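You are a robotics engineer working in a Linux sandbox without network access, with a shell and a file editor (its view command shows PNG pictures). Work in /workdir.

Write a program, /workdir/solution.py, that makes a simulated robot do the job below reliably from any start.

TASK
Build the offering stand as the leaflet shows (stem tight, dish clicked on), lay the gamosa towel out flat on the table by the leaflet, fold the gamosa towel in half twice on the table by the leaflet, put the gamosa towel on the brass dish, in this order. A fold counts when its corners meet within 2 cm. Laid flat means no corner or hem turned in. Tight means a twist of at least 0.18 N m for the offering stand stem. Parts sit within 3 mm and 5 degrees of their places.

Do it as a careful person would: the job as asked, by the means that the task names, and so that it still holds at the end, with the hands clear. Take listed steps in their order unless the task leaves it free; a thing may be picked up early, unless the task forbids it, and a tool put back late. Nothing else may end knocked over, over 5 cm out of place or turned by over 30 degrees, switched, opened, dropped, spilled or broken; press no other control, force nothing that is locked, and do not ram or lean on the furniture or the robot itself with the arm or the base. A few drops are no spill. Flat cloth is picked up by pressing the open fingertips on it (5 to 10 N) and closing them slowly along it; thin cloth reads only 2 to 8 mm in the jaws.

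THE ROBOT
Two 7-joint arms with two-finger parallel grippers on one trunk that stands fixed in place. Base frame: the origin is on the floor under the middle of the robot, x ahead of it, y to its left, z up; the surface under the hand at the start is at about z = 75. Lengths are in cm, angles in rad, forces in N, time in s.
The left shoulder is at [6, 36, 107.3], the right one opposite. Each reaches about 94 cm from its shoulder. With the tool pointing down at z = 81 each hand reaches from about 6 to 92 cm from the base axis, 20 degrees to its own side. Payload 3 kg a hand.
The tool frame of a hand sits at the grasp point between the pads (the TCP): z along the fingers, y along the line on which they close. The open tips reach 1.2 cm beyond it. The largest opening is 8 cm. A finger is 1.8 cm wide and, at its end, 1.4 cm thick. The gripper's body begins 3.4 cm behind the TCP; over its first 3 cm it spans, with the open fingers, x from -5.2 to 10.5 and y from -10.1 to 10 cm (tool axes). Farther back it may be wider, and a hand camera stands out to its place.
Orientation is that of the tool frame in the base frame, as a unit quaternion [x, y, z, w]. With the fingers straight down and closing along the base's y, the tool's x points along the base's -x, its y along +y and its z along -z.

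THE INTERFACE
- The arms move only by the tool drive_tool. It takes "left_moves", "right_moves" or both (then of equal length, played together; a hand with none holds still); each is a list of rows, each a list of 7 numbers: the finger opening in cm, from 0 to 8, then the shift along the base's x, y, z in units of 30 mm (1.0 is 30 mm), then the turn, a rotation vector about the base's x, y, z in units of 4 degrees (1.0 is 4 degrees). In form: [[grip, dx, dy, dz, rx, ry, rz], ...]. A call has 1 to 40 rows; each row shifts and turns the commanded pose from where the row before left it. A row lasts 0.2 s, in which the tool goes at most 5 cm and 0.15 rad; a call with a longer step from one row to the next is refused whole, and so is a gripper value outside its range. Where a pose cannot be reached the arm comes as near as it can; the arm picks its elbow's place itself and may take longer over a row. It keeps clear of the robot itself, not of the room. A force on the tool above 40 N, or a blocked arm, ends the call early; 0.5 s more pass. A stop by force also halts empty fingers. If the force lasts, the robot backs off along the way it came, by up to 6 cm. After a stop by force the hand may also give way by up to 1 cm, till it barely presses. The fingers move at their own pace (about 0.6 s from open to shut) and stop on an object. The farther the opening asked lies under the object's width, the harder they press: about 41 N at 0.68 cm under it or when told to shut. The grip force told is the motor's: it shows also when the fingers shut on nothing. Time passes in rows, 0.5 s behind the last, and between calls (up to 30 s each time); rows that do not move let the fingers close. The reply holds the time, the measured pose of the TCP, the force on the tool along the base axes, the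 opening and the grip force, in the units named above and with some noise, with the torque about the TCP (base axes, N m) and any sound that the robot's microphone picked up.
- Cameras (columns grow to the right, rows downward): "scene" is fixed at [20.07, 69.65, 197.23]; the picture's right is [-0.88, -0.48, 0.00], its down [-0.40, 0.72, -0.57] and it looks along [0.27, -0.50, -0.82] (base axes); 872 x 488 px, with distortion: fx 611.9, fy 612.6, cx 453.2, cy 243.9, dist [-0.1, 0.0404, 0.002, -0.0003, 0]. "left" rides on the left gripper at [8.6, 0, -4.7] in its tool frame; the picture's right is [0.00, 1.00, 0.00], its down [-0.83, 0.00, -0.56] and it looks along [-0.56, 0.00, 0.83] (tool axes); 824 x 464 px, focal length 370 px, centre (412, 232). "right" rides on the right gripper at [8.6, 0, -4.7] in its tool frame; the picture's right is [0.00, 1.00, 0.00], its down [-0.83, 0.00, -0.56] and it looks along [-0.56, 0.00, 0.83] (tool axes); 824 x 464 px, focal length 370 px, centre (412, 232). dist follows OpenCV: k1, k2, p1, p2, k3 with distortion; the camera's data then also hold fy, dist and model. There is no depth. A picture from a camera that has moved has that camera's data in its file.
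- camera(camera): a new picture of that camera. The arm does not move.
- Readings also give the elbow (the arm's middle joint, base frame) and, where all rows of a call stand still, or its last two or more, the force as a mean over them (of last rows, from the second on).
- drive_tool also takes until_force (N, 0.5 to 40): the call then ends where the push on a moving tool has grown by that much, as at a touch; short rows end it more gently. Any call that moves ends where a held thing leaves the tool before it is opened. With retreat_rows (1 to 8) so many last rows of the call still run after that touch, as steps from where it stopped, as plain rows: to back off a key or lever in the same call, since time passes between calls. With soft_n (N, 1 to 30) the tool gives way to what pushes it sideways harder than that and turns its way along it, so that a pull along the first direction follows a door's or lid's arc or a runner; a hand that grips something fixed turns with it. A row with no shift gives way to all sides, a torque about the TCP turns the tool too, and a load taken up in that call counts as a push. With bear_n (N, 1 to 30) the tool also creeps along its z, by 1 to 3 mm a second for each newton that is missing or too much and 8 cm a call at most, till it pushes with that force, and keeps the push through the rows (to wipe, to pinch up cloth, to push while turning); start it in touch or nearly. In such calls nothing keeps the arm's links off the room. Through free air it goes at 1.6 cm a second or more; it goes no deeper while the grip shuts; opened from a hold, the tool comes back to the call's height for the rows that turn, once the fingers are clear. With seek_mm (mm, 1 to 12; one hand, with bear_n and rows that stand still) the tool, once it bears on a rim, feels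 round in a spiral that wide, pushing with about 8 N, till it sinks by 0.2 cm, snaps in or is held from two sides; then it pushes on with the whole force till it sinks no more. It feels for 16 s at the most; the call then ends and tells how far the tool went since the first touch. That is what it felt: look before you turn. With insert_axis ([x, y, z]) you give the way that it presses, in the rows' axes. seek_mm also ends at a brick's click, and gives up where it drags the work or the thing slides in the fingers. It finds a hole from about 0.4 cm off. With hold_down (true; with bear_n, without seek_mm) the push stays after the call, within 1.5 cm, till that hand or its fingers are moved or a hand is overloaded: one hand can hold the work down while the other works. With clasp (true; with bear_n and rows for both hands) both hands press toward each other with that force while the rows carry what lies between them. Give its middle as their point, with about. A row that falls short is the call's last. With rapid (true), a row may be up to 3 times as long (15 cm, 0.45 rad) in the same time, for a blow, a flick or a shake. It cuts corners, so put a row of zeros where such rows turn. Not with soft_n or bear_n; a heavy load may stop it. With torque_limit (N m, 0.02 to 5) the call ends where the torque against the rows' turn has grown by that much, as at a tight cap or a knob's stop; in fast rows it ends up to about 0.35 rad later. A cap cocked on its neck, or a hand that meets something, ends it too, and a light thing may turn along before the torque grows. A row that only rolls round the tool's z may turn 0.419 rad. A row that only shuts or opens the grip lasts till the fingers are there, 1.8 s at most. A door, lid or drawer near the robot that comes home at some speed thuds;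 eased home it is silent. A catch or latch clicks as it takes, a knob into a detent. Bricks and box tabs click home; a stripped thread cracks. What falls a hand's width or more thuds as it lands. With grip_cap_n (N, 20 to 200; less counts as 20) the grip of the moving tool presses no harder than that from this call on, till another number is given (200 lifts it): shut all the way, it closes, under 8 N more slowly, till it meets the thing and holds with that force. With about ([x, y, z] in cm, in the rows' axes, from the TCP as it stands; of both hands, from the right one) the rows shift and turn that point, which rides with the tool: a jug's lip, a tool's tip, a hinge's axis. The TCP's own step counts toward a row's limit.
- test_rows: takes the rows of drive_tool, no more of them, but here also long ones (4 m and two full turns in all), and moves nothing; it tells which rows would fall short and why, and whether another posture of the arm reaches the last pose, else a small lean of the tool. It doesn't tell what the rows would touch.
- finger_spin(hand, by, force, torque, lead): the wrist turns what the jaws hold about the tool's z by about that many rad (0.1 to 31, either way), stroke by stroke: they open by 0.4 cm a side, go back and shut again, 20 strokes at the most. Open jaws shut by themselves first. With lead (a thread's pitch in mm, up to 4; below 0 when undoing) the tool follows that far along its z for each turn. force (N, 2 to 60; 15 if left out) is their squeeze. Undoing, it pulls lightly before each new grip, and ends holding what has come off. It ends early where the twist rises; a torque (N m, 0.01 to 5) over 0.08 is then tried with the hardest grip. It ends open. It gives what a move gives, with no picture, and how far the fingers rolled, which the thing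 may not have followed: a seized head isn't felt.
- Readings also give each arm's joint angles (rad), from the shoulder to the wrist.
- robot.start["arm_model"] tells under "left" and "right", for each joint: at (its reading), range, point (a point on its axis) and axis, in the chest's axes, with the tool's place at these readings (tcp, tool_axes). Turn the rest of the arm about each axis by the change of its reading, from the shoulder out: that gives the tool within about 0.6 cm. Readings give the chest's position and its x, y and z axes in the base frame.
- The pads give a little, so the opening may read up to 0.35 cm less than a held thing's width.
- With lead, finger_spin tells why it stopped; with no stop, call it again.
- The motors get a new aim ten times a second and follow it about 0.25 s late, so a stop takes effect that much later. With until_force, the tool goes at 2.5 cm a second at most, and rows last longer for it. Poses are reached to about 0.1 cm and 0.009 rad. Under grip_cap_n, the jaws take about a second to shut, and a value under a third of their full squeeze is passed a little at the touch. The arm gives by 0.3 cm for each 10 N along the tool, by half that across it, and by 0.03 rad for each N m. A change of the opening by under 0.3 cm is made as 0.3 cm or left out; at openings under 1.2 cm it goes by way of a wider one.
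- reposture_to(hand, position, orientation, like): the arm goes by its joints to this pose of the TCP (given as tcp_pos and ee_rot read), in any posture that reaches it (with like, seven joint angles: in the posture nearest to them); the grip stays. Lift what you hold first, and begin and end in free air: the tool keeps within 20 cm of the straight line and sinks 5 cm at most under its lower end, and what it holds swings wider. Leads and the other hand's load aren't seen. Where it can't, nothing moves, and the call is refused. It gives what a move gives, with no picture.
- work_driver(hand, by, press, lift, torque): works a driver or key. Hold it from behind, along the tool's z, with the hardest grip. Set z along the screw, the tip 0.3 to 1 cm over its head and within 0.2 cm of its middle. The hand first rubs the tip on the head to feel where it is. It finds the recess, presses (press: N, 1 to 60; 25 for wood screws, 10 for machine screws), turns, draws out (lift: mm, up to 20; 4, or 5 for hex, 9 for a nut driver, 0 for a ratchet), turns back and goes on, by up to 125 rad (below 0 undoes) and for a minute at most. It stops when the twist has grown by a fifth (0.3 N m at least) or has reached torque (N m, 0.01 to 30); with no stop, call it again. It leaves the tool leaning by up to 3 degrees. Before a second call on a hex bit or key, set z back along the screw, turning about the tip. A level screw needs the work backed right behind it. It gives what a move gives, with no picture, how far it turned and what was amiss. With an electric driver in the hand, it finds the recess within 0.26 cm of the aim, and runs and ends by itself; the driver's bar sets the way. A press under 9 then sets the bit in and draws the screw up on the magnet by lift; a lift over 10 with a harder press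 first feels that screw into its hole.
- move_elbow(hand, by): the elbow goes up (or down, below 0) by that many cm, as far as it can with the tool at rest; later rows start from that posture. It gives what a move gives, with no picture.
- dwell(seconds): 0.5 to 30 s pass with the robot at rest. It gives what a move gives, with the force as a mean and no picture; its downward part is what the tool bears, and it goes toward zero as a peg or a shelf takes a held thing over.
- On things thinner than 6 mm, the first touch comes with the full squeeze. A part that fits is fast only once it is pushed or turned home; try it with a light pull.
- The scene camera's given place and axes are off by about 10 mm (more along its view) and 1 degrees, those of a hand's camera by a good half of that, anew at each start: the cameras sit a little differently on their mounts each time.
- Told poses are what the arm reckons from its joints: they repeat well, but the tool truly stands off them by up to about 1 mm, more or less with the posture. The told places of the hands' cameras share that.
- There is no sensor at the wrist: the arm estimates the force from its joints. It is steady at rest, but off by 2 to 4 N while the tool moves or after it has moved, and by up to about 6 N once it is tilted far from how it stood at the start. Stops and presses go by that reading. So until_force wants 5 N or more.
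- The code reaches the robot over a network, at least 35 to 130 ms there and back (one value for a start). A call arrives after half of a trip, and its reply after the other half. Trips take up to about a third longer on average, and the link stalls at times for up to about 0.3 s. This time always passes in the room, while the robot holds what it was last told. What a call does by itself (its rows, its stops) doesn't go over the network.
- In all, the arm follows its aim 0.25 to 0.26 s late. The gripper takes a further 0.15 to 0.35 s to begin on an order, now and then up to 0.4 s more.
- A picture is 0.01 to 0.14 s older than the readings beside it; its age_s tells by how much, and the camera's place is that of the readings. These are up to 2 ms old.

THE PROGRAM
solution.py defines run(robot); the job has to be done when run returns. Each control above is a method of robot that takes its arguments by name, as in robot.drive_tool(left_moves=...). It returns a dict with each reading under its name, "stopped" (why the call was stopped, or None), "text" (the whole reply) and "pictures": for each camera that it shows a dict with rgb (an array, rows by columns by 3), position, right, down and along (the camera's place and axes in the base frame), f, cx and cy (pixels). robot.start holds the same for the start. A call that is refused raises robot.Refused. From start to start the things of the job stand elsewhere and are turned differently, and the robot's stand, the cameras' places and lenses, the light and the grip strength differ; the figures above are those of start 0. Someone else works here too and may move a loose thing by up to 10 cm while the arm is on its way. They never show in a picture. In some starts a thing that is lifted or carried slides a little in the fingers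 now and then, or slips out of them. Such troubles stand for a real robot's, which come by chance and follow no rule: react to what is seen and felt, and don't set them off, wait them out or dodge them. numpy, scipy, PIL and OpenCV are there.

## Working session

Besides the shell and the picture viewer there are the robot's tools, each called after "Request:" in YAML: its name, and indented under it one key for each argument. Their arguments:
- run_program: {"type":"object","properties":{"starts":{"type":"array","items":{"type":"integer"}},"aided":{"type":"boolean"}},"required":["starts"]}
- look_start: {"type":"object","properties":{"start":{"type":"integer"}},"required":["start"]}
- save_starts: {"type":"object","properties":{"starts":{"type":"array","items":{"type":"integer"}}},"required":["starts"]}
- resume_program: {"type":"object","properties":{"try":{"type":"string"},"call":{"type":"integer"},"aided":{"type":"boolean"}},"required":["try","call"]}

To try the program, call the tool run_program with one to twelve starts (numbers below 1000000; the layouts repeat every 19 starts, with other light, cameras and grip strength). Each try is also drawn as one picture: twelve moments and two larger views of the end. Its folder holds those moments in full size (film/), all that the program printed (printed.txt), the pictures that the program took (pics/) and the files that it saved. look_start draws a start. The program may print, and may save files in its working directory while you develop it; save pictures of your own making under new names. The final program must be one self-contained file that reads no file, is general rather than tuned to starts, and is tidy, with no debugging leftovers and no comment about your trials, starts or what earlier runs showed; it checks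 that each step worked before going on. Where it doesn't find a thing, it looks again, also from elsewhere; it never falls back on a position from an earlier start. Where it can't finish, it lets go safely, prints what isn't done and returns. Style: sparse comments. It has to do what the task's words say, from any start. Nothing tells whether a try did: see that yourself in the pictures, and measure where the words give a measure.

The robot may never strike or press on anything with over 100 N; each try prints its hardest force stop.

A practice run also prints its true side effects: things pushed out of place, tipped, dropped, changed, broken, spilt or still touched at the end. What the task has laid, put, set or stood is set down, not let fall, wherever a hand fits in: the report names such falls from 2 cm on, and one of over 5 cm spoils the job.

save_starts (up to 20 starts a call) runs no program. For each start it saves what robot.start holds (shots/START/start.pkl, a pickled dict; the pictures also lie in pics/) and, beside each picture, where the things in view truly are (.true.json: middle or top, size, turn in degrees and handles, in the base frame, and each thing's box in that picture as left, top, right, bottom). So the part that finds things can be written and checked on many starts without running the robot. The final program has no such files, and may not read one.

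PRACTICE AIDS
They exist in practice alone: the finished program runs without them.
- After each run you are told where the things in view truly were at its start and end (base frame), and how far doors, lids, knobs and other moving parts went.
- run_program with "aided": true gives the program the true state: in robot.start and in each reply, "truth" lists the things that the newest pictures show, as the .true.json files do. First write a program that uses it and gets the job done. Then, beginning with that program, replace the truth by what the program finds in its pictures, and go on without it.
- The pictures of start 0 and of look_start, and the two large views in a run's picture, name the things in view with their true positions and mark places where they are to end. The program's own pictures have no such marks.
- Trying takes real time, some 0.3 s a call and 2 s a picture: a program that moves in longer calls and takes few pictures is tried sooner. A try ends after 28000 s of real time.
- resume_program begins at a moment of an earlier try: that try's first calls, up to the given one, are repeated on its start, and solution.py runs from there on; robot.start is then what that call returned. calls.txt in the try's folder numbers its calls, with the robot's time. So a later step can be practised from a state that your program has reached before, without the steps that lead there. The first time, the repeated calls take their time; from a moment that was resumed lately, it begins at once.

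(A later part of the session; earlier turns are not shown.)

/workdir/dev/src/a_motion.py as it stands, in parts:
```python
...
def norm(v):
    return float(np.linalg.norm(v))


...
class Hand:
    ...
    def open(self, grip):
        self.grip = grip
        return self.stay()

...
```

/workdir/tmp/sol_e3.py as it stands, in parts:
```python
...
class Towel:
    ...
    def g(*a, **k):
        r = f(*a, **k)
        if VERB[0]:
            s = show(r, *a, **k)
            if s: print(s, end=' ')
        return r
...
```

```bash
cd /workdir/runs; for s in 153 159 160 161 163 165; do echo "== $s"; sed -n '/STATE/,$p' 124_start$s/printed.txt | sed 's/ \[.right hand.*//; s/ \[.left hand.*//; s/STATE.*robot//' | cut -c1-420; done
```

```text
== 153
 300 <18.0,11.8R0.8> <17.9,12.3R0.5 9.3,17.4L0.4> p0.25 <21.1,4.4R0.9> p0.25 TO <29.6,5.5R1.0 10.2,15.8L0.9> curl10.1,15.9:1.0 <10.3,15.4L0.9 12.4,23.7R0.3> curl10.2,15.8:1.0 
  !call 224 it slipped out of the fingers [('r', [13.4, 16.8, 77.5], 0.06)] []
p0.06 <10.2,15.9L0.9 13.5,23.3R0.3> curl10.1,15.9:1.0 p0.19 
 W267 08 lay 26.8,-4.6,75.1 30.5,36.9,75.1 4.6,39.4,75.4 0.5,-0.9,75.1 0.99 75.9  <26.6,-4.9R1.0 4.3,39.6R0.9 30.7,36.8L0.9> <4.6,39.1R0.9 4.2,30.2L0.3> curl4.9,39.3:1.0 p0.25 <0.6,-0.5L0.9> curl0.6,-0.4:1.0 
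  !call 287 it slipped out of the fingers [('r', [3.5, 1.5, 78.3], 0.0)] []
p0.00 <-0.1,-0.1L0.9 0.6,7.4R0.3> curl-0.2,0.3:1.0 p0.22 
 W313 11 lay 26.3,-3.9,75.1 26.9,37.6,75.3 3.6,38.0,75.5 3.2,-3.1,75.1 0.94 75.7  <3.1,-3.1L0.9 3.6,38.2R0.9> <3.9,38.1R0.9 2.9,30.0L0.3> curl4.3,38.2:1.0 p0.31 <3.0,-2.1L0.9 2.6,6.1R0.3> curl3.0,-2.2:1.0 p0.19 
 W348 13 lay 26.6,-3.8,75.1 26.8,37.7,75.4 3.5,37.7,75.3 3.4,-2.9,75.1 0.92 75.7  <3.5,37.7R1.0 3.3,-3.0L0.9> <3.9,37.4R0.9> curl4.3,37.7:1.0 p0.31 <> p0.00 TO <> p0.25 TO <11.8,13.8L0.9> curl11.8,13.9:1.0 <11.8,13.6L0.9 12.4,22.1R0.3> curl11.7,13.9:1.0 p0.00 <10.7,14.5L0.9 12.0,22.6R0.3> curl10.8,14.5:1.0 p0.22 
 W434 20 lay 29.7,-4.1,75.1 29.0,37.4,75.1 3.3,37.6,75.5 3.1,-2.6,75.3 0.99 76.2  <29.6,-4.5R1.0 3.3,37.6R0.9 3.0,-3.0L0.9 29.5,37.1L0.8> 
 W445 20 smooth 29.7,-4.0,75.1 29.0,37.3,75.1 3.3,38.2,75.6 3.2,-3.1,75.2 1.0 76.2  <3.5,38.3R1.0 3.2,-3.3L0.9 29.5,-4.3R0.9 29.6,37.1L0.8> p0.22/0.22 
 W471 21 fold_across 30.1,4.7,75.1 29.1,5.4,75.3 2.5,5.8,75.1 3.6,5.0,75.5 0.53 76.8  PAIRS 1.2 1.4 tc3.6,5.0@89:1.0 out2.6,5.0 top3.6,5.0 chk1.1 out29.7,4.7 top29.7,4.7 chk0.9 tc-3.8,5.2@60:1.0 
 W481 22 draw_out 19.0,-8.0,75.1 18.5,-6.9,75.3 -2.9,6.4,71.9 -3.4,5.3,73.4 0.51 76.8  PAIRS 1.2 1.9 c0.25 l0.47 A[ 0.9 -0.1] D[ 0.6 -2.1] out6.9,-1.2 top6.9,0.3 tc6.7,-1.7@93:1.0 chk2.0 
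 W512 24 packet 6.2,-1.4,75.3 6.0,0.1,75.2 7.6,0.3,77.4 8.0,-0.7,78.7 0.26 78.7  SPREAD 2.2/4.1 Starting over with the towel: the corners of the second fold are 2.0 cm apart.
<> p0.34 
 W532 25 drop_off 23.1,45.2,75.6 16.1,29.4,77.3 15.0,29.4,80.5 16.3,28.8,81.4 0.2 81.4  PAIRS 1.7 3.4 <> p0.28 
 W548 26 drop_off 10.8,35.1,79.4 14.8,22.1,75.1 12.9,11.4,75.6 19.2,33.9,77.2 0.24 81.7  <12.9,11.3L1.0 11.0,36.3L0.9> <13.2,11.2L1.0 8.5,18.4R0.3> curl12.6,11.3:1.0 p0.25 
 W565 27 drop_off 13.7,10.4,75.1 21.6,41.4,75.1 10.3,28.9,77.6 14.5,26.5,75.1 0.3 80.1  <> p0.22 
 W581 28 drop_off 17.0,34.5,76.5 10.6,17.3,75.1 16.6,5.4,76.0 18.7,34.2,75.1 0.32 81.1  <16.8,5.1L0.9> <16.8,5.5L0.9 11.1,11.6R0.3> curl16.8,5.7:1.0 p0.25 
 W597 29 drop_off 21.0,13.4,75.3 19.9,34.9,75.1 13.9,27.2,76.7 18.9,19.5,75.1 0.28 79.6  <> p0.22 
 W611 31 drop_off 16.0,34.0,76.7 11.6,20.7,75.1 15.2,8.1,75.7 18.4,30.5,75.1 0.26 82.5  <15.2,7.8L0.7> <15.0,8.2L0.8> curl13.2,9.3:1.0 p0.25 
 W627 32 drop_off 9.1,10.8,76.6 20.4,40.4,75.1 15.0,28.2,76.2 16.4,16.5,76.6 0.3 81.0  <> p0.22 
 W641 33 drop_off 18.8,31.9,75.4 11.8,24.1,75.1 13.1,10.0,76.5 11.8,29.6,77.7 0.28 81.4  <13.1,9.5L0.7> <13.2,10.1L0.8 11.0,13.4R0.3 10.6,17.0L0.3> p0.28 
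 W657 34 drop_off 13.8,10.6,76.4 22.1,32.0,75.2 13.2,28.0,77.8 14.9,22.2,76.7 0.29 80.7  <> p0.50 
 W671 35 drop_off 19.7,35.3,76.7 6.3,27.0,75.1 14.1,11.4,75.2 14.8,39.6,75.4 0.22 81.4  <> p0.43 
 W685 36 drop_off 14.4,40.1,80.6 12.6,33.9,75.5 13.7,29.5,75.3 10.8,35.8,77.6 0.18 81.8  PAIRS 3.4 4.5 <> p0.19 
 W699 37 drop_off 13.8,6.6,75.1 14.1,33.4,75.8 20.6,29.3,75.1 10.4,6.5,75.4 0.26 79.8  <20.7,28.9R1.0> <> p0.25 <> Could not lay the towel flat: the corner was lost from sight.
<> p0.31 
 W736 39 drop_off 18.0,33.4,76.2 16.2,7.9,76.0 12.9,16.7,75.1 16.1,31.2,78.4 0.33 80.8  Not done: lay the towel flat, and what follows it.

END real 2652 cpu 34 drive_ 575/2402s camera 105/111s repost 16/35s test_r 25/11s dwell 21/59s robot 1490
== 159
 316 <17.4,12.2R0.8> <17.4,12.9R0.5 8.9,17.5L0.4> p0.30 <8.8,12.9L0.9> curl8.6,13.1:1.0 <8.8,12.9L0.9 10.7,21.1R0.3> curl8.8,12.9:1.0 p0.22 
 W239 06 lay 29.8,-3.2,75.1 29.1,38.3,75.1 2.6,37.8,75.3 3.1,-3.1,75.1 1.0 75.6  <29.4,38.4L1.0 2.6,38.1R1.0 29.9,-3.2R1.0 3.2,-3.0L0.9> p0.23/0.22 
 W265 09 fold_across 29.8,4.9,75.1 29.4,5.7,75.1 2.9,5.5,75.1 3.1,4.8,75.1 0.52 76.6  PAIRS 0.7 0.9 tc3.3,5.1@90:1.0 out3.0,5.0 top3.3,5.0 chk0.8 out29.9,5.0 top29.7,5.1 chk1.2 tc-4.2,5.1@60:1.0 
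 W275 09 draw_out 18.8,-8.2,75.1 18.9,-7.4,75.1 -3.6,5.9,73.1 -3.7,5.1,73.1 0.51 76.6  PAIRS 0.8 0.8 c0.26 
  !call 285 a pose was out of reach [('l', [5.9, 19.3, 77.3], 4.5)]
Starting over with the towel: a pose was out of reach.
<19.0,-8.3R0.9> p0.23 
 W308 12 drop_off 20.3,29.6,75.1 18.6,20.2,75.1 8.8,32.6,75.5 21.8,34.7,76.2 0.26 80.8  <18.8,20.1L1.0> <18.8,20.3L0.9 12.4,26.1R0.3> curl18.7,20.3:1.0 p0.00 <18.6,19.9L0.5> p0.22 
 W331 13 drop_off 13.7,10.1,75.2 14.1,25.3,75.6 10.9,24.9,75.8 15.8,6.8,75.1 0.45 78.8  PAIRS 3.2 3.9 <13.5,10.0R0.7> <13.2,10.1R0.7 13.4,15.4R0.4 14.9,18.8L0.3 20.4,13.4L0.3> curl16.4,4.7:1.0 p0.25 <> p0.18 TO <16.9,5.0L0.9> curl16.5,5.1:1.0 p0.24 TO <> <17.8,6.1L0.9 26.7,16.5R0.9> curl17.3,5.8:1.0 p0.44 TO <26.4,6.6L1.0 19.6,12.0R0.7> curl26.4,6.4:0.9 p0.31 TO <24.1,5.8L0.9 19.5,11.6R0.6> <29.2,14.1R0.9 10.1,4.5L0.

 W450 24 drop_off 11.0,32.1,75.1 18.6,16.4,75.5 25.4,3.1,75.1 11.5,34.6,75.1 0.29 79.2  <25.6,3.1L0.7> <25.6,3.3L0.6 20.5,11.0R0.6> curl25.9,3.8:0.9 p0.26 
 W470 26 drop_off 29.0,16.4,75.1 22.8,34.9,76.7 12.5,28.0,77.3 16.4,15.6,75.3 0.31 79.5  <16.2,15.5R0.6> <15.9,15.6R0.6> p0.22 <7.9,10.0L0.9> curl8.1,9.9:1.0 <8.1,9.9L0.9 9.1,18.4R0.3> curl8.2,10.1:1.0 p0.34 
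 W518 29 lay 28.1,40.9,75.1 28.3,0.6,76.5 3.5,-1.6,75.4 1.6,39.0,75.1 0.99 76.5  <3.5,-1.8L1.0 27.9,41.0L0.9 1.7,39.4R0.9 29.7,-0.5R0.8> p0.28/0.22 
 W544 30 fold_across 29.6,5.1,75.1 27.7,6.1,76.7 2.8,5.1,76.0 3.1,5.5,75.8 0.53 76.7  PAIRS 0.5 2.7 tc3.0,5.1@90:1.0 out2.9,5.0 top3.0,5.1 chk0.9 out29.5,5.1 top29.3,5.1 chk0.5 tc-4.0,5.1@60:1.0 
 W554 31 draw_out 19.3,-8.0,75.1 18.1,-6.2,76.6 -3.7,5.3,73.5 -3.3,5.6,73.6 0.51 76.6  PAIRS 0.5 2.6 c0.26 l0.67 A[ 1.8 -0.2] D[ 2.  -1.7] out3.0,2.3 top3.0,2.4 tc3.5,1.5@88:1.0 chk1.0 
 W583 33 packet 2.8,2.3,75.1 8.1,2.8,75.1 3.4,1.7,75.5 4.4,1.8,75.5 0.27 77.8  SPREAD 5.3/5.3 tc-4.7,7.2@61:1.0 
 W591 33 push_out -4.0,8.2,72.8 0.2,6.1,75.1 -4.1,7.3,73.8 -3.3,7.1,74.2 0.27 77.8  SPREAD 4.7/5.2 c0.38 
  !call 599 a pose was out of reach [('r', [1.5, 11.1, 84.8], 0.38)]
Starting over with the towel: a pose was out of reach.

  !call 601 a pose was out of reach [('r', [1.5, 11.1, 84.8], 0.38)]
<> p0.28 
 W620 35 drop_off 19.1,11.9,75.1 20.7,39.5,76.3 15.4,27.9,76.0 5.2,11.6,76.6 0.42 80.3  <4.7,11.2L0.9> <5.0,11.8L0.8 5.2,20.0R0.3> curl4.9,11.3:1.0 p0.22 
 W637 35 drop_off 21.6,28.3,75.2 10.9,12.9,75.3 15.4,7.8,75.6 15.5,28.6,77.5 0.41 78.9  <15.4,7.7R1.0 21.1,28.3R0.7 16.2,29.7L0.6> <15.1,8.1R0.8> curl14.3,7.8:1.0 p0.28 <> p0.44 TO <> p0.38 TO <24.1,2.5L0.9 17.3,9.2R0.7> <17.1,10.8L0.8 5.4,11.6R0.7> curl16.7,11.2:0.9 <17.1,10.9L0.7 17.6,19.6R0.4> curl17.5,11.6:1.0 p0.22 
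 W726 41 lay 25.8,-4.7,76.0 27.8,34.5,75.1 3.9,39.5,75.8 -0.1,-1.1,75.8 0.99 76.0  <25.8,-5.2R1.0 3.8,39.6R1.0 -0.3,-1.4L0.9> <4.1,39.4R0.9 2.3,30.8L0.3> curl4.4,39.3:1.0 p0.28 <> p0.58 TO <24.3,4.0L0.7> curl24.7,4.0:1.0 p0.29 TO <24.5,3.7L0.9> curl24.2,3.7:1.0 <> p0.38 TO <> curl17.8,10.3:0.9 <> curl18.0,10.5:0.9 p0.28 
  !call 825 the arm met something [('l', [13.0, 32.0, 76.2], 4.38), ('r', [13.0, 3.9, 76.2], 4.34)] []
Could not lay the towel flat: the arm met something.
<> Could not lay the towel flat: the towel was not found within reach.
<> Could not lay the towel flat: the towel was not found within reach.
<> Could not lay the towel flat: the towel was not found within reach.
<> Could not lay the towel flat: the towel was not found within reach.
<> Could not lay the towel flat: the towel was not found within reach.
<> Could not lay the towel flat: the towel was not found within reach.
<> Could not lay the towel flat: the towel was not found within reach.
<> Could not lay the towel flat: the towel was not found within reach.
<> Could not lay the towel flat: the towel was not found within reach.
<> Could not lay the towel flat: the towel was not found within reach.
Not done: lay the towel flat, and what follows it.

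END real 3286 cpu 44 drive_ 682/2913s camera 126/128s repost 55/120s test_r 34/15s dwell 21/64s robot 1945
== 160
 299 <17.4,11.8R0.8> <17.6,12.5R0.5 9.0,17.3L0.4> p0.30 <11.6,2.9R0.9> p0.29 TO <27.2,3.7R1.0 10.6,14.1L0.9> curl10.7,13.9:1.0 <10.8,14.2L0.8 12.0,22.5R0.3> curl10.6,14.0:1.0 p0.29 
 W247 08 lay 29.8,-4.4,75.1 28.5,37.1,75.4 2.1,36.3,75.5 3.2,-3.9,75.6 0.99 75.8  <2.2,36.1R1.0 29.7,-4.7R0.9 28.9,37.0L0.9 3.3,-4.4L0.8> 
  !call 252 the arm met something [('r', [5.5, -2.0, 78.5], 0.0)] []

 W258 08 smooth 29.8,-4.2,75.1 28.6,37.1,75.4 2.2,37.0,75.5 3.2,-3.9,75.6 0.99 75.6  <2.3,37.0R0.9 28.6,37.2L0.9 29.8,-4.6R0.9 3.3,-4.2L0.8> p0.23/0.26 
 W284 10 fold_across 30.1,4.8,75.1 29.2,5.7,75.1 2.7,5.3,75.1 3.5,4.6,75.8 0.52 76.6  PAIRS 1.3 1.3 tc3.6,4.4@91:1.0 out3.0,4.4 top3.6,4.5 chk0.9 out30.1,4.6 top30.0,4.7 chk1.0 tc-3.9,4.6@60:1.0 
 W294 10 draw_out 18.9,-8.8,75.1 18.6,-7.7,75.1 -3.5,5.9,72.8 -3.8,4.9,74.1 0.52 76.6  PAIRS 1.1 1.7 c0.27 
  !call 303 a pose was out of reach [('l', [6.3, 18.8, 77.2], 4.5)]
Starting over with the towel: a pose was out of reach.
<> p0.34 
 W327 13 drop_off 15.7,41.4,75.3 13.6,42.4,76.8 21.3,21.6,75.1 12.7,20.4,75.5 0.2 80.4  <12.9,20.2L0.9> <13.1,20.3L0.9 7.0,26.6R0.3> curl12.4,20.6:1.0 p0.07 <11.1,20.8L0.9 6.1,27.3R0.3> curl10.6,21.1:1.0 p0.00 <8.6,21.6L0.9 4.7,29.0R0.3> curl7.9,22.1:1.0 p0.00 <5.9,23.3L0.9 3.5,31.2R0.3> curl5.7,23.5:1.0 p0.00 Could not lay the towel flat: the corner was not caught.
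<3.6,25.1L0.9> <3.8,25.1L0.9 2.8,33.2R0.3> curl3.4,25.6:1.0 p0.00 <2.8,26.3L0.9 2.5,34.3R0.3> curl2.1,27.2:1.0 p0.00 <1.3,28.4L0.9 2.3,36.4R0.3> curl1.1,28.8:1.0 p0.07 <0.2,30.6L0.9 2.4,38.4R0.3> curl0.1,31.1:1.0 p0.00 Could not lay the towel flat: the corner was not caught.
<20.0,37.8R0.6> <19.7,38.1R0.6> p0.24 <> p0.34 
  !call 433 the arm met something [('r', [13.6, -3.1, 92.5], 0.34)] []
Could not lay the towel flat: the arm met something.

  !call 434 the arm met something [('l', [15.0, 39.0, 85.5], 0.24), ('r', [13.9, -2.7, 84.2], 0.34)] []
<> p0.16 
 W458 21 drop_off 21.0,8.9,76.2 17.6,28.6,75.1 23.7,33.1,76.2 11.8,23.2,75.2 0.27 80.8  <> p0.23 
 W474 22 drop_off 18.5,35.7,77.4 14.3,11.3,77.7 6.3,5.7,76.3 18.2,38.2,76.4 0.3 80.6  <> p0.48 
 W490 24 drop_off 9.9,10.7,75.7 20.4,42.7,77.4 23.4,32.3,75.1 6.4,27.5,77.5 0.29 80.4  <> p0.21 
 W506 25 drop_off 17.1,28.3,78.7 12.8,16.2,75.5 9.0,6.7,75.7 20.0,31.8,77.5 0.3 81.2  <> p0.26 
 W521 26 drop_off 10.0,7.1,75.7 17.9,33.4,75.1 16.3,33.5,75.3 12.5,23.8,76.5 0.29 80.6  <9.9,6.8L0.9> <10.1,7.3L0.8 5.3,13.0R0.4 7.7,14.0L0.3 6.6,16.5R0.3> p0.24 
 W538 27 drop_off 14.9,27.9,76.2 12.6,25.7,75.1 23.7,11.4,75.7 17.3,33.4,76.8 0.27 80.9  <> p0.66 
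 W553 28 drop_off 26.0,28.8,75.1 8.6,28.6,75.1 18.2,22.8,76.0 16.1,36.6,76.0 0.16 81.6  <> p0.49 
 W569 30 drop_off 23.4,40.7,76.1 16.5,34.0,75.1 8.5,41.5,75.1 12.1,37.6,79.7 0.16 82.8  <> p0.68 
 W583 31 drop_off 9.1,33.9,78.8 18.3,27.8,75.3 15.9,13.4,76.2 9.0,31.1,77.8 0.2 82.1  <> p0.26 
 W597 32 drop_off 13.1,5.2,75.1 11.3,29.0,75.8 14.9,38.3,77.9 7.4,20.8,77.4 0.28 80.0  Not done: lay the towel flat, and what follows it.

END real 2227 cpu 29 drive_ 462/2007s camera 86/91s repost 16/45s test_r 24/9s dwell 15/45s robot 1242
== 161
 288 <17.4,12.1R0.7> <17.6,12.8R0.5 9.1,17.4L0.4> p0.30 <11.6,14.7L0.9> curl11.9,14.2:1.0 <11.6,14.6L0.9 15.3,23.7R0.4> curl12.0,14.1:1.0 p0.00 <11.2,14.4L0.9 13.7,22.7R0.3> curl11.7,14.0:1.0 p0.29 
 W258 06 lay 33.8,-3.4,75.1 33.0,38.2,75.5 6.5,37.5,75.3 7.0,-3.3,75.1 0.99 75.8  <32.9,38.4L0.9 6.7,37.6R0.9 7.2,-3.3L0.9 33.8,-3.6R0.9> p0.23/0.23 
 W286 08 fold_across 33.8,5.0,75.1 33.5,5.7,75.1 6.9,5.5,75.1 7.0,5.0,75.3 0.52 76.6  PAIRS 0.5 0.8 tc7.3,5.1@90:1.0 out7.0,5.0 top7.3,5.1 chk0.5 out33.6,5.0 top33.6,5.1 chk0.9 tc-3.7,5.2@32:1.0 
 W298 08 draw_out 10.4,-17.3,75.1 10.8,-16.7,75.1 -3.2,5.7,73.8 -3.8,5.3,74.1 0.52 76.6  PAIRS 0.7 0.8 c0.27 
  !call 306 a pose was out of reach [('l', [11.9, 12.9, 76.5], 4.5)]
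Starting over with the towel: a pose was out of reach.
<> p0.29 
 W331 10 drop_off 19.9,29.0,75.4 17.2,27.6,75.1 7.9,34.2,75.1 13.9,31.9,75.9 0.15 82.1  <> p0.44 
 W345 12 drop_off 13.9,32.9,75.8 19.2,29.9,75.4 14.2,30.2,76.0 18.7,35.9,75.1 0.18 80.7  SPREAD 7.3/7.3 <> p0.36 
 W359 14 drop_off 11.2,40.4,75.5 18.0,35.0,75.1 17.6,37.0,75.1 15.0,44.8,72.1 0.2 82.5  <> p0.47 
 W373 15 drop_off 10.2,37.3,75.1 23.8,34.6,75.2 16.8,36.7,75.1 8.0,37.8,75.1 0.22 82.2  <> p0.30 
 W387 16 drop_off 19.1,21.5,75.1 16.3,34.6,79.8 18.4,31.1,75.8 10.8,20.5,75.1 0.25 82.3  <> p0.42 
 W402 17 drop_off 14.3,23.6,75.1 24.5,40.4,75.2 12.7,33.0,75.8 14.1,29.0,76.8 0.21 81.6  <> p0.21 
 W418 19 drop_off 19.3,22.3,75.1 7.8,23.4,75.4 25.4,38.9,75.1 18.6,42.4,75.1 0.27 80.6  <8.0,23.3L0.9 7.0,29.8R0.7> <8.1,23.3L0.5 7.5,31.0R0.4> p0.36 
  !call 433 a pose was out of reach [('r', [17.7, 10.4, 103.0], 7.96)]
Could not lay the towel flat: a pose was out of reach.

 W444 20 drop_off 28.0,31.3,75.1 18.5,28.2,75.2 20.0,40.5,75.1 6.5,19.4,76.1 0.34 81.2  <28.0,31.0R0.9 6.2,18.9L0.8 22.7,38.4L0.7> <27.8,31.1R0.9 21.9,38.5L0.7> curl27.8,31.7:0.9 p0.25 
  !call 463 a pose was out of reach [('r', [17.9, 16.2, 101.7], 7.96)]
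Could not lay the towel flat: a pose was out of reach.

 W471 22 drop_off 11.7,31.4,75.2 17.6,14.9,76.4 16.6,6.4,75.7 16.7,31.9,75.1 0.22 81.2  <> p0.21 
 W491 23 drop_off 11.9,5.5,75.7 20.2,35.4,75.1 19.2,30.2,75.5 20.4,16.2,75.1 0.29 78.9  <> p0.00 p0.25 
 W514 25 drop_off 8.0,8.7,75.1 8.6,29.0,77.3 19.9,37.4,76.7 12.4,17.7,75.1 0.27 81.1  <> p0.32 
 W528 26 drop_off 10.7,7.2,75.1 8.8,27.7,75.1 20.7,32.7,79.0 14.6,17.0,75.1 0.26 81.3  <10.5,6.9L0.6> <10.9,7.4L0.5> p0.30 
 W543 27 drop_off 14.8,28.2,77.3 14.8,14.4,76.1 22.1,11.7,75.1 21.6,37.9,76.6 0.29 80.0  <21.9,11.7R0.9> <21.8,12.0R0.9 13.8,14.7R0.5 23.3,20.9L0.3> curl23.1,13.8:1.0 p0.27 <> curl13.6,11.9:0.9 <> curl13.8,12.2:1.0 p0.00 <> curl14.8,12.0:1.0 p0.23 
 W602 30 lay 32.4,-3.5,75.1 33.2,37.5,75.1 6.6,38.6,75.6 6.6,-1.3,76.6 0.98 76.6  Not done: lay the towel flat, and what follows it.

END real 2079 cpu 28 drive_ 448/1849s camera 83/84s repost 14/44s test_r 45/17s dwell 18/48s robot 1222
== 163
 316 <> p0.00 p0.44 
 W210 04 drop_off 21.4,10.4,75.8 19.1,33.6,76.3 11.6,25.1,75.3 16.6,17.8,75.1 0.26 80.1  <21.6,10.3L0.8> <21.7,10.7L0.7> p0.31 
 W227 06 drop_off 13.9,27.9,76.5 8.2,21.4,75.1 16.8,19.9,75.2 17.9,33.1,76.4 0.37 79.6  <> p0.24 
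 W243 07 drop_off 9.8,16.1,77.1 17.1,30.1,75.2 13.8,31.3,75.9 16.9,15.1,75.1 0.34 81.0  <10.2,15.9L0.7 17.0,28.9L0.6> <10.2,16.1L0.7 11.3,25.9R0.3> p0.24 
 W258 09 drop_off 18.8,28.4,76.8 24.2,18.1,76.2 9.3,10.2,75.1 20.8,35.1,76.4 0.37 79.3  <24.6,18.0R0.9> <24.3,17.9R1.0 22.2,27.0L0.3> curl23.9,17.4:1.0 p0.22 <11.0,13.6L1.0> curl12.0,12.9:0.9 <11.2,13.3L0.9> curl12.5,12.4:1.0 p0.24 
 W309 13 lay 4.1,-6.4,75.7 2.1,34.1,76.0 28.3,36.5,75.1 28.4,-3.5,75.1 0.99 76.0  <28.4,36.7L1.0 2.1,34.6R0.9 4.4,-6.8L0.9> <2.0,34.1R0.9 3.3,25.2L0.3> curl2.4,34.6:1.0 p0.22 <3.5,-4.9L0.9 2.2,3.5R0.3> curl3.6,-4.8:1.0 p0.24 
 W346 15 lay 3.4,-6.1,75.1 2.1,34.0,76.1 28.3,36.1,75.1 27.8,-3.8,75.1 0.99 76.1  <1.9,34.4R0.9 28.2,36.4L0.9 3.6,-6.3L0.9> <1.9,34.0R1.0 3.2,25.3L0.3> curl2.1,34.4:1.0 p0.22 <3.1,-5.1L0.9 3.4,3.6R0.3> curl3.3,-5.2:1.0 p0.24 
 W381 17 lay 3.6,-5.9,75.1 2.6,34.3,76.1 28.7,36.0,75.1 27.8,-3.8,75.1 0.99 76.1  <2.5,35.0R0.9 3.8,-6.0L0.9 28.8,36.0L0.8> <2.5,34.2R1.0> curl2.5,34.5:1.0 p0.22 <> p0.15 TO <11.4,9.6L0.9> curl11.3,9.8:1.0 <11.6,9.6L0.9 11.5,18.1R0.3> curl11.5,9.7:1.0 p0.24 
 W444 21 lay 2.5,-6.4,75.3 1.3,33.7,76.0 27.7,34.9,75.1 27.1,-4.8,75.1 0.98 76.0  <1.2,34.1R0.9 2.7,-6.6L0.9 27.4,35.1L0.9> <1.3,33.8R1.0 2.3,24.8L0.3> curl1.2,33.8:1.0 p0.22 <2.3,-5.6L0.9 1.3,3.0R0.3> curl2.5,-5.6:1.0 p0.31 
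 W482 23 lay 3.6,-6.9,75.2 1.7,33.0,76.0 27.9,35.0,75.1 28.3,-4.8,75.1 0.99 76.0  <27.9,35.2L1.0 3.9,-7.0L1.0 1.6,33.3R1.0> <1.7,32.8R1.0 1.5,24.9L0.3> curl1.9,33.3:1.0 p0.22 <3.6,-6.4L0.9 3.6,2.2R0.3> curl3.9,-6.6:1.0 p0.31 
 W520 25 lay 3.8,-7.6,75.2 -0.9,32.3,75.6 25.4,35.9,75.1 27.7,-3.8,75.1 0.99 76.0  <4.2,-7.7L0.9 25.5,36.1L0.9> <4.2,-7.7L0.9 3.7,1.6R0.3> curl4.8,-7.5:1.0 p0.24 
 W535 26 drop_off 20.3,28.4,75.6 9.8,16.5,76.3 19.0,13.1,75.1 19.0,35.9,76.9 0.37 79.3  <19.1,13.1R0.9 10.2,16.2R0.7> <18.8,13.2R0.9 10.1,16.5R0.6 23.0,21.8L0.3> curl18.8,13.4:1.0 p0.22 <20.9,6.6L0.7> p0.51 TO <> curl13.8,15.5:1.0 
  !call 564 a pose was out of reach [('r', [14.8, 8.9, 102.5], 8.01)]
<> p0.29 TO <> p0.37 TO <> curl12.8,16.8:1.0 
  !call 604 a pose was out of reach [('r', [14.1, 8.3, 103.2], 7.96)]
<> p0.29 TO <> p0.48 TO <> curl13.7,14.7:1.0 
  !call 643 a pose was out of reach [('r', [15.0, 9.3, 101.8], 8.01)]
Could not lay the towel flat: no second corner showed.

 W652 36 drop_off 23.1,5.4,75.3 17.8,36.0,75.1 14.2,26.6,75.2 15.6,16.7,76.8 0.28 80.4  <> p0.22 
 W673 37 drop_off 19.0,32.8,75.5 18.5,15.4,76.5 7.3,11.0,75.9 16.4,38.0,75.6 0.29 80.7  <18.8,15.3R0.9> <18.1,15.5R0.8 19.7,24.3L0.3> curl17.5,16.0:0.9 p0.26 <> p0.26 TO <13.4,11.8L0.8> curl13.3,11.8:1.0 <13.6,11.4L0.7 12.7,20.5R0.3> curl13.4,11.8:1.0 p0.26 
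 W742 40 lay 3.0,-7.7,76.0 -1.1,31.8,75.7 25.0,35.4,75.2 27.1,-4.1,75.1 0.99 76.0  Not done: lay the towel flat, and what follows it.

END real 2717 cpu 36 drive_ 584/2471s camera 95/100s repost 17/40s test_r 33/9s dwell 19/58s robot 1514
== 165
 374 <17.5,12.1R1.0> <17.5,12.6R0.5 8.9,17.3L0.4> p0.25 <> p0.78 TO <11.6,15.0L0.9> curl11.6,15.1:1.0 <11.8,15.0L0.9 14.8,23.3R0.3> curl11.5,15.1:1.0 
  !call 285 it slipped out of the fingers [('r', [14.9, 16.7, 78.2], 0.1)] []
p0.10 
  !call 321 the arm met something [('l', [13.1, 32.0, 76.5], 4.44), ('r', [12.9, 4.1, 76.2], 4.42)] []
Could not lay the towel flat: the arm met something.
<22.7,13.6R1.0> <22.3,13.9R0.7 25.2,22.1L0.4> curl22.6,14.5:0.9 p0.41 <11.4,13.3L0.9> curl11.4,13.4:1.0 <11.5,13.4L0.9 13.4,21.7R0.3> curl11.4,13.5:1.0 p0.21 
 W384 13 lay 1.6,37.1,75.1 3.3,-3.4,75.1 30.0,-3.2,75.2 23.9,37.9,75.2 0.91 76.4  <23.9,37.9L1.0 30.0,-3.4R1.0 3.3,-3.5L1.0 1.3,37.2R0.9> <1.9,37.1R0.8 2.9,28.0L0.3> curl2.2,36.8:1.0 p0.27 <3.2,-2.9L0.9 3.5,6.3R0.3> curl3.0,-2.2:1.0 p0.00 <2.3,-2.0L1.0 3.6,6.9R0.3> curl2.0,-1.5:1.0 p0.21 
 W428 16 lay 3.1,37.4,75.4 3.0,-3.2,75.1 29.6,-4.2,75.3 26.8,37.4,75.2 0.95 76.5  <29.6,-4.4R1.0 26.9,37.5L1.0 3.0,37.5R1.0 3.0,-3.4L1.0> <29.1,-4.3R0.8 29.1,5.5L0.3> curl29.2,-3.8:1.0 p0.24 <12.0,4.3L0.9 8.2,12.2R0.8> p0.34 TO <23.8,3.7L0.8 13.0,15.8L0.7> curl13.3,15.3:1.0 <12.9,15.7L0.9> curl13.1,15.4:1.0 p0.21 
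 W500 21 lay 30.0,-4.2,75.2 29.7,37.0,75.1 3.1,37.2,75.1 3.4,-3.4,75.1 0.98 76.0  <30.1,-4.3R1.0 29.9,37.4L1.0 3.4,-3.5L1.0 3.2,37.4R1.0> p0.27/0.27 
 W527 22 fold_across 30.0,4.9,75.9 29.5,5.2,75.6 2.7,5.4,75.1 3.6,4.7,75.1 0.52 76.6  PAIRS 0.7 1.1 tc3.7,4.8@90:1.0 out2.9,4.9 top3.7,4.9 chk1.1 out29.8,4.9 top29.8,5.0 chk1.2 tc-3.7,4.8@60:1.0 
 W537 23 draw_out 19.0,-8.6,75.9 18.7,-8.0,75.6 -3.7,5.7,73.0 -3.7,4.8,74.2 0.51 76.6  PAIRS 0.7 1.5 c0.27 
  !call 549 a pose was out of reach [('l', [6.7, 18.8, 76.4], 2.21)]
l0.60 A[ 1.3 -2.4] D[ 2.  -2.4] 
  !call 554 a pose was out of reach [('l', [8.9, 17.5, 91.1], 0.6), ('r', [1.8, 4.3, 90.2], 0.27)]
Starting over with the towel: a pose was out of reach.

  !call 555 a pose was out of reach [('l', [10.2, 17.5, 90.0], 0.6), ('r', [2.9, 4.4, 89.4], 0.27)]
<12.7,-4.3R1.0> <12.6,-3.6R0.9 18.4,2.7L0.3> curl12.4,-3.6:1.0 p0.27 <> curl15.0,15.7:1.0 <> curl15.6,15.1:1.0 p0.41 
  !call 614 the arm met something [('l', [12.9, 32.0, 76.2], 4.41), ('r', [12.8, 4.0, 76.2], 4.41)] []
Could not lay the towel flat: the arm met something.
<> Could not lay the towel flat: the towel was not found within reach.
<> Could not lay the towel flat: the towel was not found within reach.
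<> Could not lay the towel flat: the towel was not found within reach.
<> Could not lay the towel flat: the towel was not found within reach.
<> Could not lay the towel flat: the towel was not found within reach.
<> Could not lay the towel flat: the towel was not found within reach.
<> Could not lay the towel flat: the towel was not found within reach.
<> Could not lay the towel flat: the towel was not found within reach.
<> Could not lay the towel flat: the towel was not found within reach.
<> Could not lay the towel flat: the towel was not found within reach.
<> Could not lay the towel flat: the towel was not found within reach.
<> Could not lay the towel flat: the towel was not found within reach.
<> Could not lay the towel flat: the towel was not found within reach.
Not done: lay the towel flat, and what follows it.

END real 2021 cpu 39 drive_ 521/1729s camera 107/102s repost 56/100s test_r 37/12s dwell 10/32s robot 1291
```

```bash
cd /workdir; for v in 118 119 122; do echo "== $v"; python3 - <<E
import re
s=open('tmp/g_towel_$v.py').read()
print(re.search(r'    def lay\(.*?(?=\n    def )',s,re.S).group(0))
E
done; grep -l "tail" runs/*/printed.txt | cut -d/ -f2 | cut -d_ -f1 | uniq -c; cat dev/t_s.py dev/t_z.py dev/offl.py
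```

```text
== 118
    def lay(self):
        near = self.near
        far, y = next(((far, y) for far, y in ((30, 18), (28.5, 18), (27.5, 17), (27, 15))
                       if all(norm(hand.reaching(Pose((near + far, y + 19 * hand.side, 101), 0), 70).lean) < rad(48) for hand in self.rig.hands)), (26.5, 13))
        far = min(far, 34.5 - near)
        span = min(norm(self.left.pos - self.right.pos) - 2, 33)
        self.carry([(near + 12, y + 2, 106)], (0, span), rad(45), step=2.5)
        span = self.tauten(39)
        self.carry([(near + x, y, z) for x, z in ((far - 1.5, 104), (far, 101.5))], (0, span), rad(45), step=2)
        self.rig.call('dwell', seconds=1)
        self.carry([(near + x, y, z) for x, z in ((far - 1, 99.5), (21, 96.5), (13, 90.5), (6.5, 82.5), (4.5, 79))], (0, span), rad(45), step=1.5)
        self.let_go()
        self.smooth()
        self.withdraw()

== 119
    def lay(self, yaw=rad(45)):
        """Lays the towel down till the held hem is past the table's edge, where its pleats fall open, and slides it back."""
        far, y = next(((far, y) for far, y in ((34.5, 18), (33, 18), (31.5, 18), (30, 18), (28, 16), (26, 14))
                       if all(norm(hand.reaching(Pose((far, y + 19 * hand.side, 101), 0), 70).lean) < rad(44) for hand in self.rig.hands)), (24, 13))
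        span = min(norm(self.left.pos - self.right.pos) - 2, 33)
        self.carry([(self.near + 12, y + 2, 106)], (0, span), yaw, step=2.5)
        span = self.tauten(39) - self.SLACK
        self.carry([(far - 1.5, y, 104), (far, y, 101.3)], (0, span), yaw, step=2)
        for stops in ((-4, -4), (-2, -4), (0, -4), (2, -4), (4, -4), (6, -4), (8, -2), (9, 4)):
            pairs = self.landing(far, y, span, stops, yaw)
            if self.rig.can({hand: [pair[hand] for pair in pairs] for hand in self.rig.hands}):
                break
        self.together(pairs, step=1.5)
        along, middle = unit((self.left.pos - self.right.pos)[:2]), (self.left.pos + self.right.pos)[:2] / 2
        self.let_go()
        self.slide(middle - 10.5 * left_of(along), along, np.array([self.near + 13, 17]))
        self.withdraw()

== 122
    def lay(self):
        """Lays the towel down till the held hem is past the table's edge, where its pleats fall open, and slides it back."""
        hands, y = self.rig.hands, self.middle[1] + 1
        far = next((x for x in np.arange(34.5, 24, -1.5)
                    if all(norm(hand.reaching(Pose((x, y + 19 * hand.side, 101), 0), 70).lean) < rad(44) for hand in hands)), 24)
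        self.carry([(self.middle[0], y + 2, 106)], min(norm(self.left.pos - self.right.pos) - 2, 33), step=2.5)
        span = self.tauten(39) - 0.6
        self.carry([(far - 1.5, y, 104), (far, y, 101.3)], span, step=2)
        self.rig.call('dwell', seconds=1)
        self.carry([(far - part * (far + 4), y, z) for part, z in ((0.2, 99.3), (0.84, 80.5), (1, 78.5))], span, step=1.5)
        self.let_go()
        self.drag({hand: (np.array([12.5, y + 14 * hand.side]), self.middle + [8, 1 + 14.3 * hand.side]) for hand in hands}, 4.4)
        self.withdraw()

     12 119
exec(open('offl.py').read())
for d in sys.argv[1:]:
    L=pickle.load(open(glob.glob('../runs/%s*'%d)[0]+'/log.pkl','rb'))
    nm=lambda e:(e['by'][1] if e['by'][0] in('gaze','overhead') else e['by'][0])
    i0=[i for i,e in enumerate(L) if nm(e)=='spread'][0]
    print(d,' '.join('%d:%s'%(i,{'spread':'S','pinch_corner':'p'+e['hand'][0],'second_corner':'2'}.get(nm(e),nm(e)[:6])) for i,e in enumerate(L) if i>=i0))
exec(open('offl.py').read())
# t_z.py cols box RUN:idx,idx ...   (box = x0,y0,x1,y1,z)
ims=[]; st=float(os.environ.get('ST',.08)); x0,y0,x1,y1,z=map(float,sys.argv[2].split(','))
for a in sys.argv[3:]:
    r,ii=a.split(':'); L=load(glob.glob('../runs/%s*'%r.replace('/','_start'))[0])
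    for i in ii.split(','):
        e=L[int(i)]
        P=grid((x0,y0),(x1,y1),st); c,ok=e['view'].sample(at(P,z),464); im=u8(255*(c/255)**1.5).copy()
        if 'gamosa towel' in e['truth'] and 'own_corners' in e['truth']['gamosa towel']:
          for n,p in zip('CBAD',tru(e,'towel','own_corners')):
            q=tuple(int(v) for v in ((p[:2]-(x0,y0))/st)[::-1]); cv2.circle(im,q,2,(0,0,255),-1); cv2.putText(im,n,q,0,.5,(0,200,255),1)
        cv2.putText(im,'%s:%s'%(r,i),(3,14),0,.5,(255,255,0),1); ims.append(im)
mont(ims,int(sys.argv[1]))
import pickle,sys,time,glob,json,os
SRC='/workdir/dev/src/'
exec(''.join(open(f).read() for f in sorted(glob.glob(SRC+'[a-p]_*.py'))))
np.set_printoptions(precision=2,suppress=True,linewidth=200)
class Fake:
    start={}
def fake_rig(): return Rig(Fake())
def put(rig,h,pos,rot): rig.state={**rig.state,h+'_tcp_pos':pos,h+'_ee_rot':Rotation.from_matrix(rot).as_quat()}
def mont(ims,cols,out='/workdir/tmp/a.png'):
    H=max(i.shape[0] for i in ims); W=max(i.shape[1] for i in ims); L=[]
    for i in ims:
        b=np.zeros((H+2,W+2,3),np.uint8); b[:i.shape[0],:i.shape[1]]=i if i.ndim==3 else i[...,None]; L.append(b)
    while len(L)%cols: L.append(L[0]*0)
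    cv2.imwrite(out,np.vstack([np.hstack(L[i:i+cols]) for i in range(0,len(L),cols)])[...,::-1])
def load(d):
    L=pickle.load(open(d+'/log.pkl','rb'))
    for e in L:
        v=View.__new__(View); v.__dict__.update(e['view']); v.raw=cv2.imdecode(e['png'],1); v.rebalance(e['balance']); e['view']=v
    return L
def tru(e,name,key='centre'): return np.array([t for n,t in e['truth'].items() if n.endswith(name)][0][key])
def u8(a): return np.clip(a,0,255).astype(np.uint8)
def draw(s,views,z=75.1,corners=None,extra=()):
    c,ok=views[0].sample(at(s.points,z)); a=u8(c*(.5+.5*ok[...,None])).copy()
    cs,_=cv2.findContours(s.mask.astype(np.uint8),cv2.RETR_LIST,cv2.CHAIN_APPROX_NONE); cv2.drawContours(a,cs,-1,(0,200,0),1)
    P=lambda p: tuple(int(round(x)) for x in ((p[:2]-s.points[0,0])/s.STEP)[::-1])
    for k in (s.corners(.2) if corners is None else corners):
        cv2.line(a,P(k.tip),P(k.tip+4*k.hem),(0,0,255),1); cv2.line(a,P(k.tip),P(k.tip+3*k.end),(0,255,255),1)
        cv2.putText(a,'%.2f%s'%(k.score,'?RL'[k.side]),P(k.tip-2*k.inward),0,.45,(255,255,0),1)
    for p in extra: cv2.circle(a,P(p),2,(255,0,255),-1)
    return a
def oldview(f):
    j=json.load(open(f.replace('.png','.json'))); j['rgb']=cv2.imread(f)[...,::-1]; rig=fake_rig(); rig.adopt_frame(np.array([42.5,0]),0)
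    rig.left.balance=np.array([1,1,1.06]); return View(j,rig.left)
```

```bash
cd /workdir/dev; python3 t_s.py 124_start153 124_start160 124_start161 124_start163; for d in ../runs/119_*; do head -1 $d/printed.txt | cut -c1-60; grep -o "lay [-0-9. ,]* [01]\.[0-9]* " $d/printed.txt | awk '{printf "%s ", $NF}'; echo; done
```

```text
124_start153 36:S 37:pl 38:2 39:2 40:pr 41:pr 42:S 43:pl 44:pr 45:pr 46:S 47:pl 48:pr 49:S 50:pl 51:2 52:2 53:2 54:pr 55:pr 56:S 57:S 58:fold_a 59:folded 60:folded 61:fold_a 62:folded 63:S 64:S 65:S 66:pl 67:S 68:S 69:pl 70:S 71:S 72:pl 73:S 74:S 75:pl 76:S 77:S 78:S 79:S 80:pl 81:pr 82:S
124_start160 36:S 37:pl 38:2 39:2 40:pr 41:S 42:S 43:fold_a 44:folded 45:folded 46:S 47:S 48:pl 49:pl 50:pl 51:pl 52:S 53:pl 54:pl 55:pl 56:pl 57:S 58:pl 59:2 60:S 61:S 62:S 63:S 64:S 65:S 66:pl 67:S 68:S 69:S 70:S
124_start161 36:S 37:pl 38:2 39:pr 40:pr 41:S 42:fold_a 43:folded 44:folded 45:S 46:S 47:S 48:S 49:S 50:S 51:S 52:S 53:pl 54:S 55:pl 56:S 57:S 58:S 59:S 60:pl 61:S 62:pl 63:2 64:pr 65:pr
124_start163 36:S 37:S 38:pl 39:S 40:S 41:pl 42:S 43:pl 44:2 45:pr 46:S 47:pl 48:pr 49:S 50:pl 51:pr 52:S 53:pl 54:2 55:2 56:pr 57:S 58:pl 59:pr 60:S 61:pl 62:pr 63:S 64:pl 65:S 66:pl 67:2 68:2 69:2 70:2 71:2 72:2 73:2 74:2 75:S 76:S 77:pl 78:2 79:2 80:pr
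layout [52.  0.] tail 3.5 slack 1.2 flip first 1

layout [48. -4.] tail 7.5 slack 0 flip first 0

layout [51.  5.] tail 7.5 slack 0 flip first 0

layout [38. 10.] tail 7.5 slack 1.2 flip first 0

layout [28. -4.] tail 3.5 slack 0 flip first 0

layout [42.  0.] tail 7.5 slack 0 flip first 1

layout [52.  0.] tail 3.5 slack 0 flip first 0

layout [38. -5.] tail 3.5 slack 0 flip first 0

layout [ 38. -10.] tail 3.5 slack 1.2 flip first 1

layout [32. -5.] tail 3.5 slack 0 flip first 0

layout [33.  0.] tail 7.5 slack 0 flip first 1

layout [28. -4.] tail 3.5 slack 0 flip first 1
```

```bash
cd /workdir/dev; ST=.14 python3 t_z.py 6 0,-2,34,44,75.1 124/153:64,65,67,68,70,71,73,74,76 124/160:47,61,62,63,64,65 124/161:46,57,58; for d in ../runs/119_*; do head -1 $d/printed.txt | cut -c1-60 | tr '\n' ' '; grep -E "^ W" $d/printed.txt | awk '{printf "%s:%s ", substr($3,1,2), $8} /FLIP/{printf "F "} / trail/{printf "T "}'; echo; done
```

```text
layout [52.  0.] tail 3.5 slack 1.2 flip first 1 
layout [48. -4.] tail 7.5 slack 0 flip first 0 
layout [51.  5.] tail 7.5 slack 0 flip first 0 
layout [38. 10.] tail 7.5 slack 1.2 flip first 0 
layout [28. -4.] tail 3.5 slack 0 flip first 0 
layout [42.  0.] tail 7.5 slack 0 flip first 1 
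layout [52.  0.] tail 3.5 slack 0 flip first 0 
layout [38. -5.] tail 3.5 slack 0 flip first 0 
layout [ 38. -10.] tail 3.5 slack 1.2 flip first 1 
layout [32. -5.] tail 3.5 slack 0 flip first 0 
layout [33.  0.] tail 7.5 slack 0 flip first 1 
layout [28. -4.] tail 3.5 slack 0 flip first 1 
```

View /workdir/tmp/a.png

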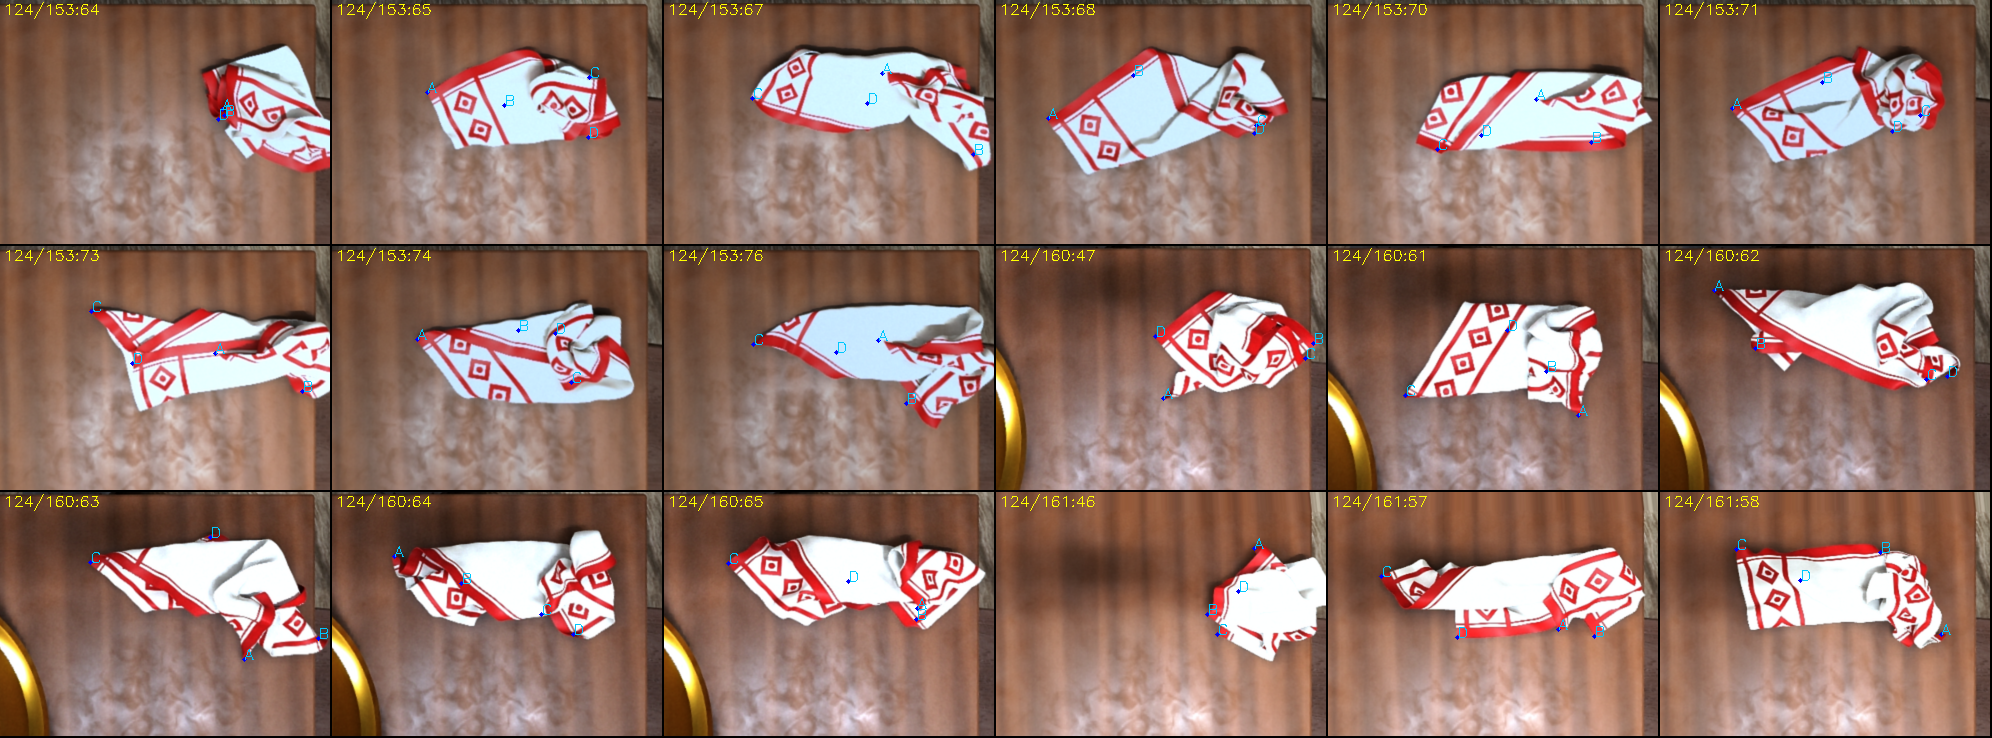

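```bash
cd /workdir/runs; python3 - <<'E'
import re,glob,numpy as np
for d in sorted(glob.glob('119_*'))+sorted(glob.glob('12[2-4]_*')):
    try: t=open(d+'/printed.txt').read()
    except: continue
    out=[];pos=0
    for m in re.finditer(r' W\d+ \d+ lay (\S+) (\S+) (\S+) (\S+) ([\d.]+) ',t):
        pre=t[pos:m.start()]; pre=pre[pre.rfind(' W'):] if ' W' in pre else pre; pos=m.end()
        k=np.array([[float(x) for x in g.split(',')] for g in m.groups()[:4]]); k=k[np.argsort(k[:,0])]
        n=k[:2][np.argsort(k[:2,1])]; f=k[2:][np.argsort(k[2:,1])]; w=np.linalg.norm((f-n)[:,:2],axis=1)
        kind='F' if 'FLIP' in pre else 'T' if ('trail' in pre or 'TO' in pre or not out) else 'P'
        out.append('%s%s(%.0f,%.0f)'%(kind,m.group(5)[-2:] if m.group(5)!='1.0' else '100',*w))
    if out: print(d,t[:50].split('\n')[0].replace('layout','') if d[:3]=='119' else '',' '.join(out))
E
```

```text
124_start152  T100(27,26) T97(25,25) P100(26,25) P100(27,27)
124_start153  T99(27,26) P94(23,23) P92(23,23) T99(27,26)
124_start154  T99(27,27)
124_start155  T100(27,26)
124_start156  T100(26,26)
124_start159  T100(27,27) P99(25,27) T99(26,24)
124_start160  T99(27,26)
124_start161  T99(27,27) P98(26,27)
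124_start163  T99(24,26) P99(25,26) P99(24,26) T98(25,26) P99(25,26) P99(24,27) T99(24,26)
124_start165  T91(27,22) P95(27,24) T98(27,27)
124_start167  T98(27,27) P99(27,27)
```

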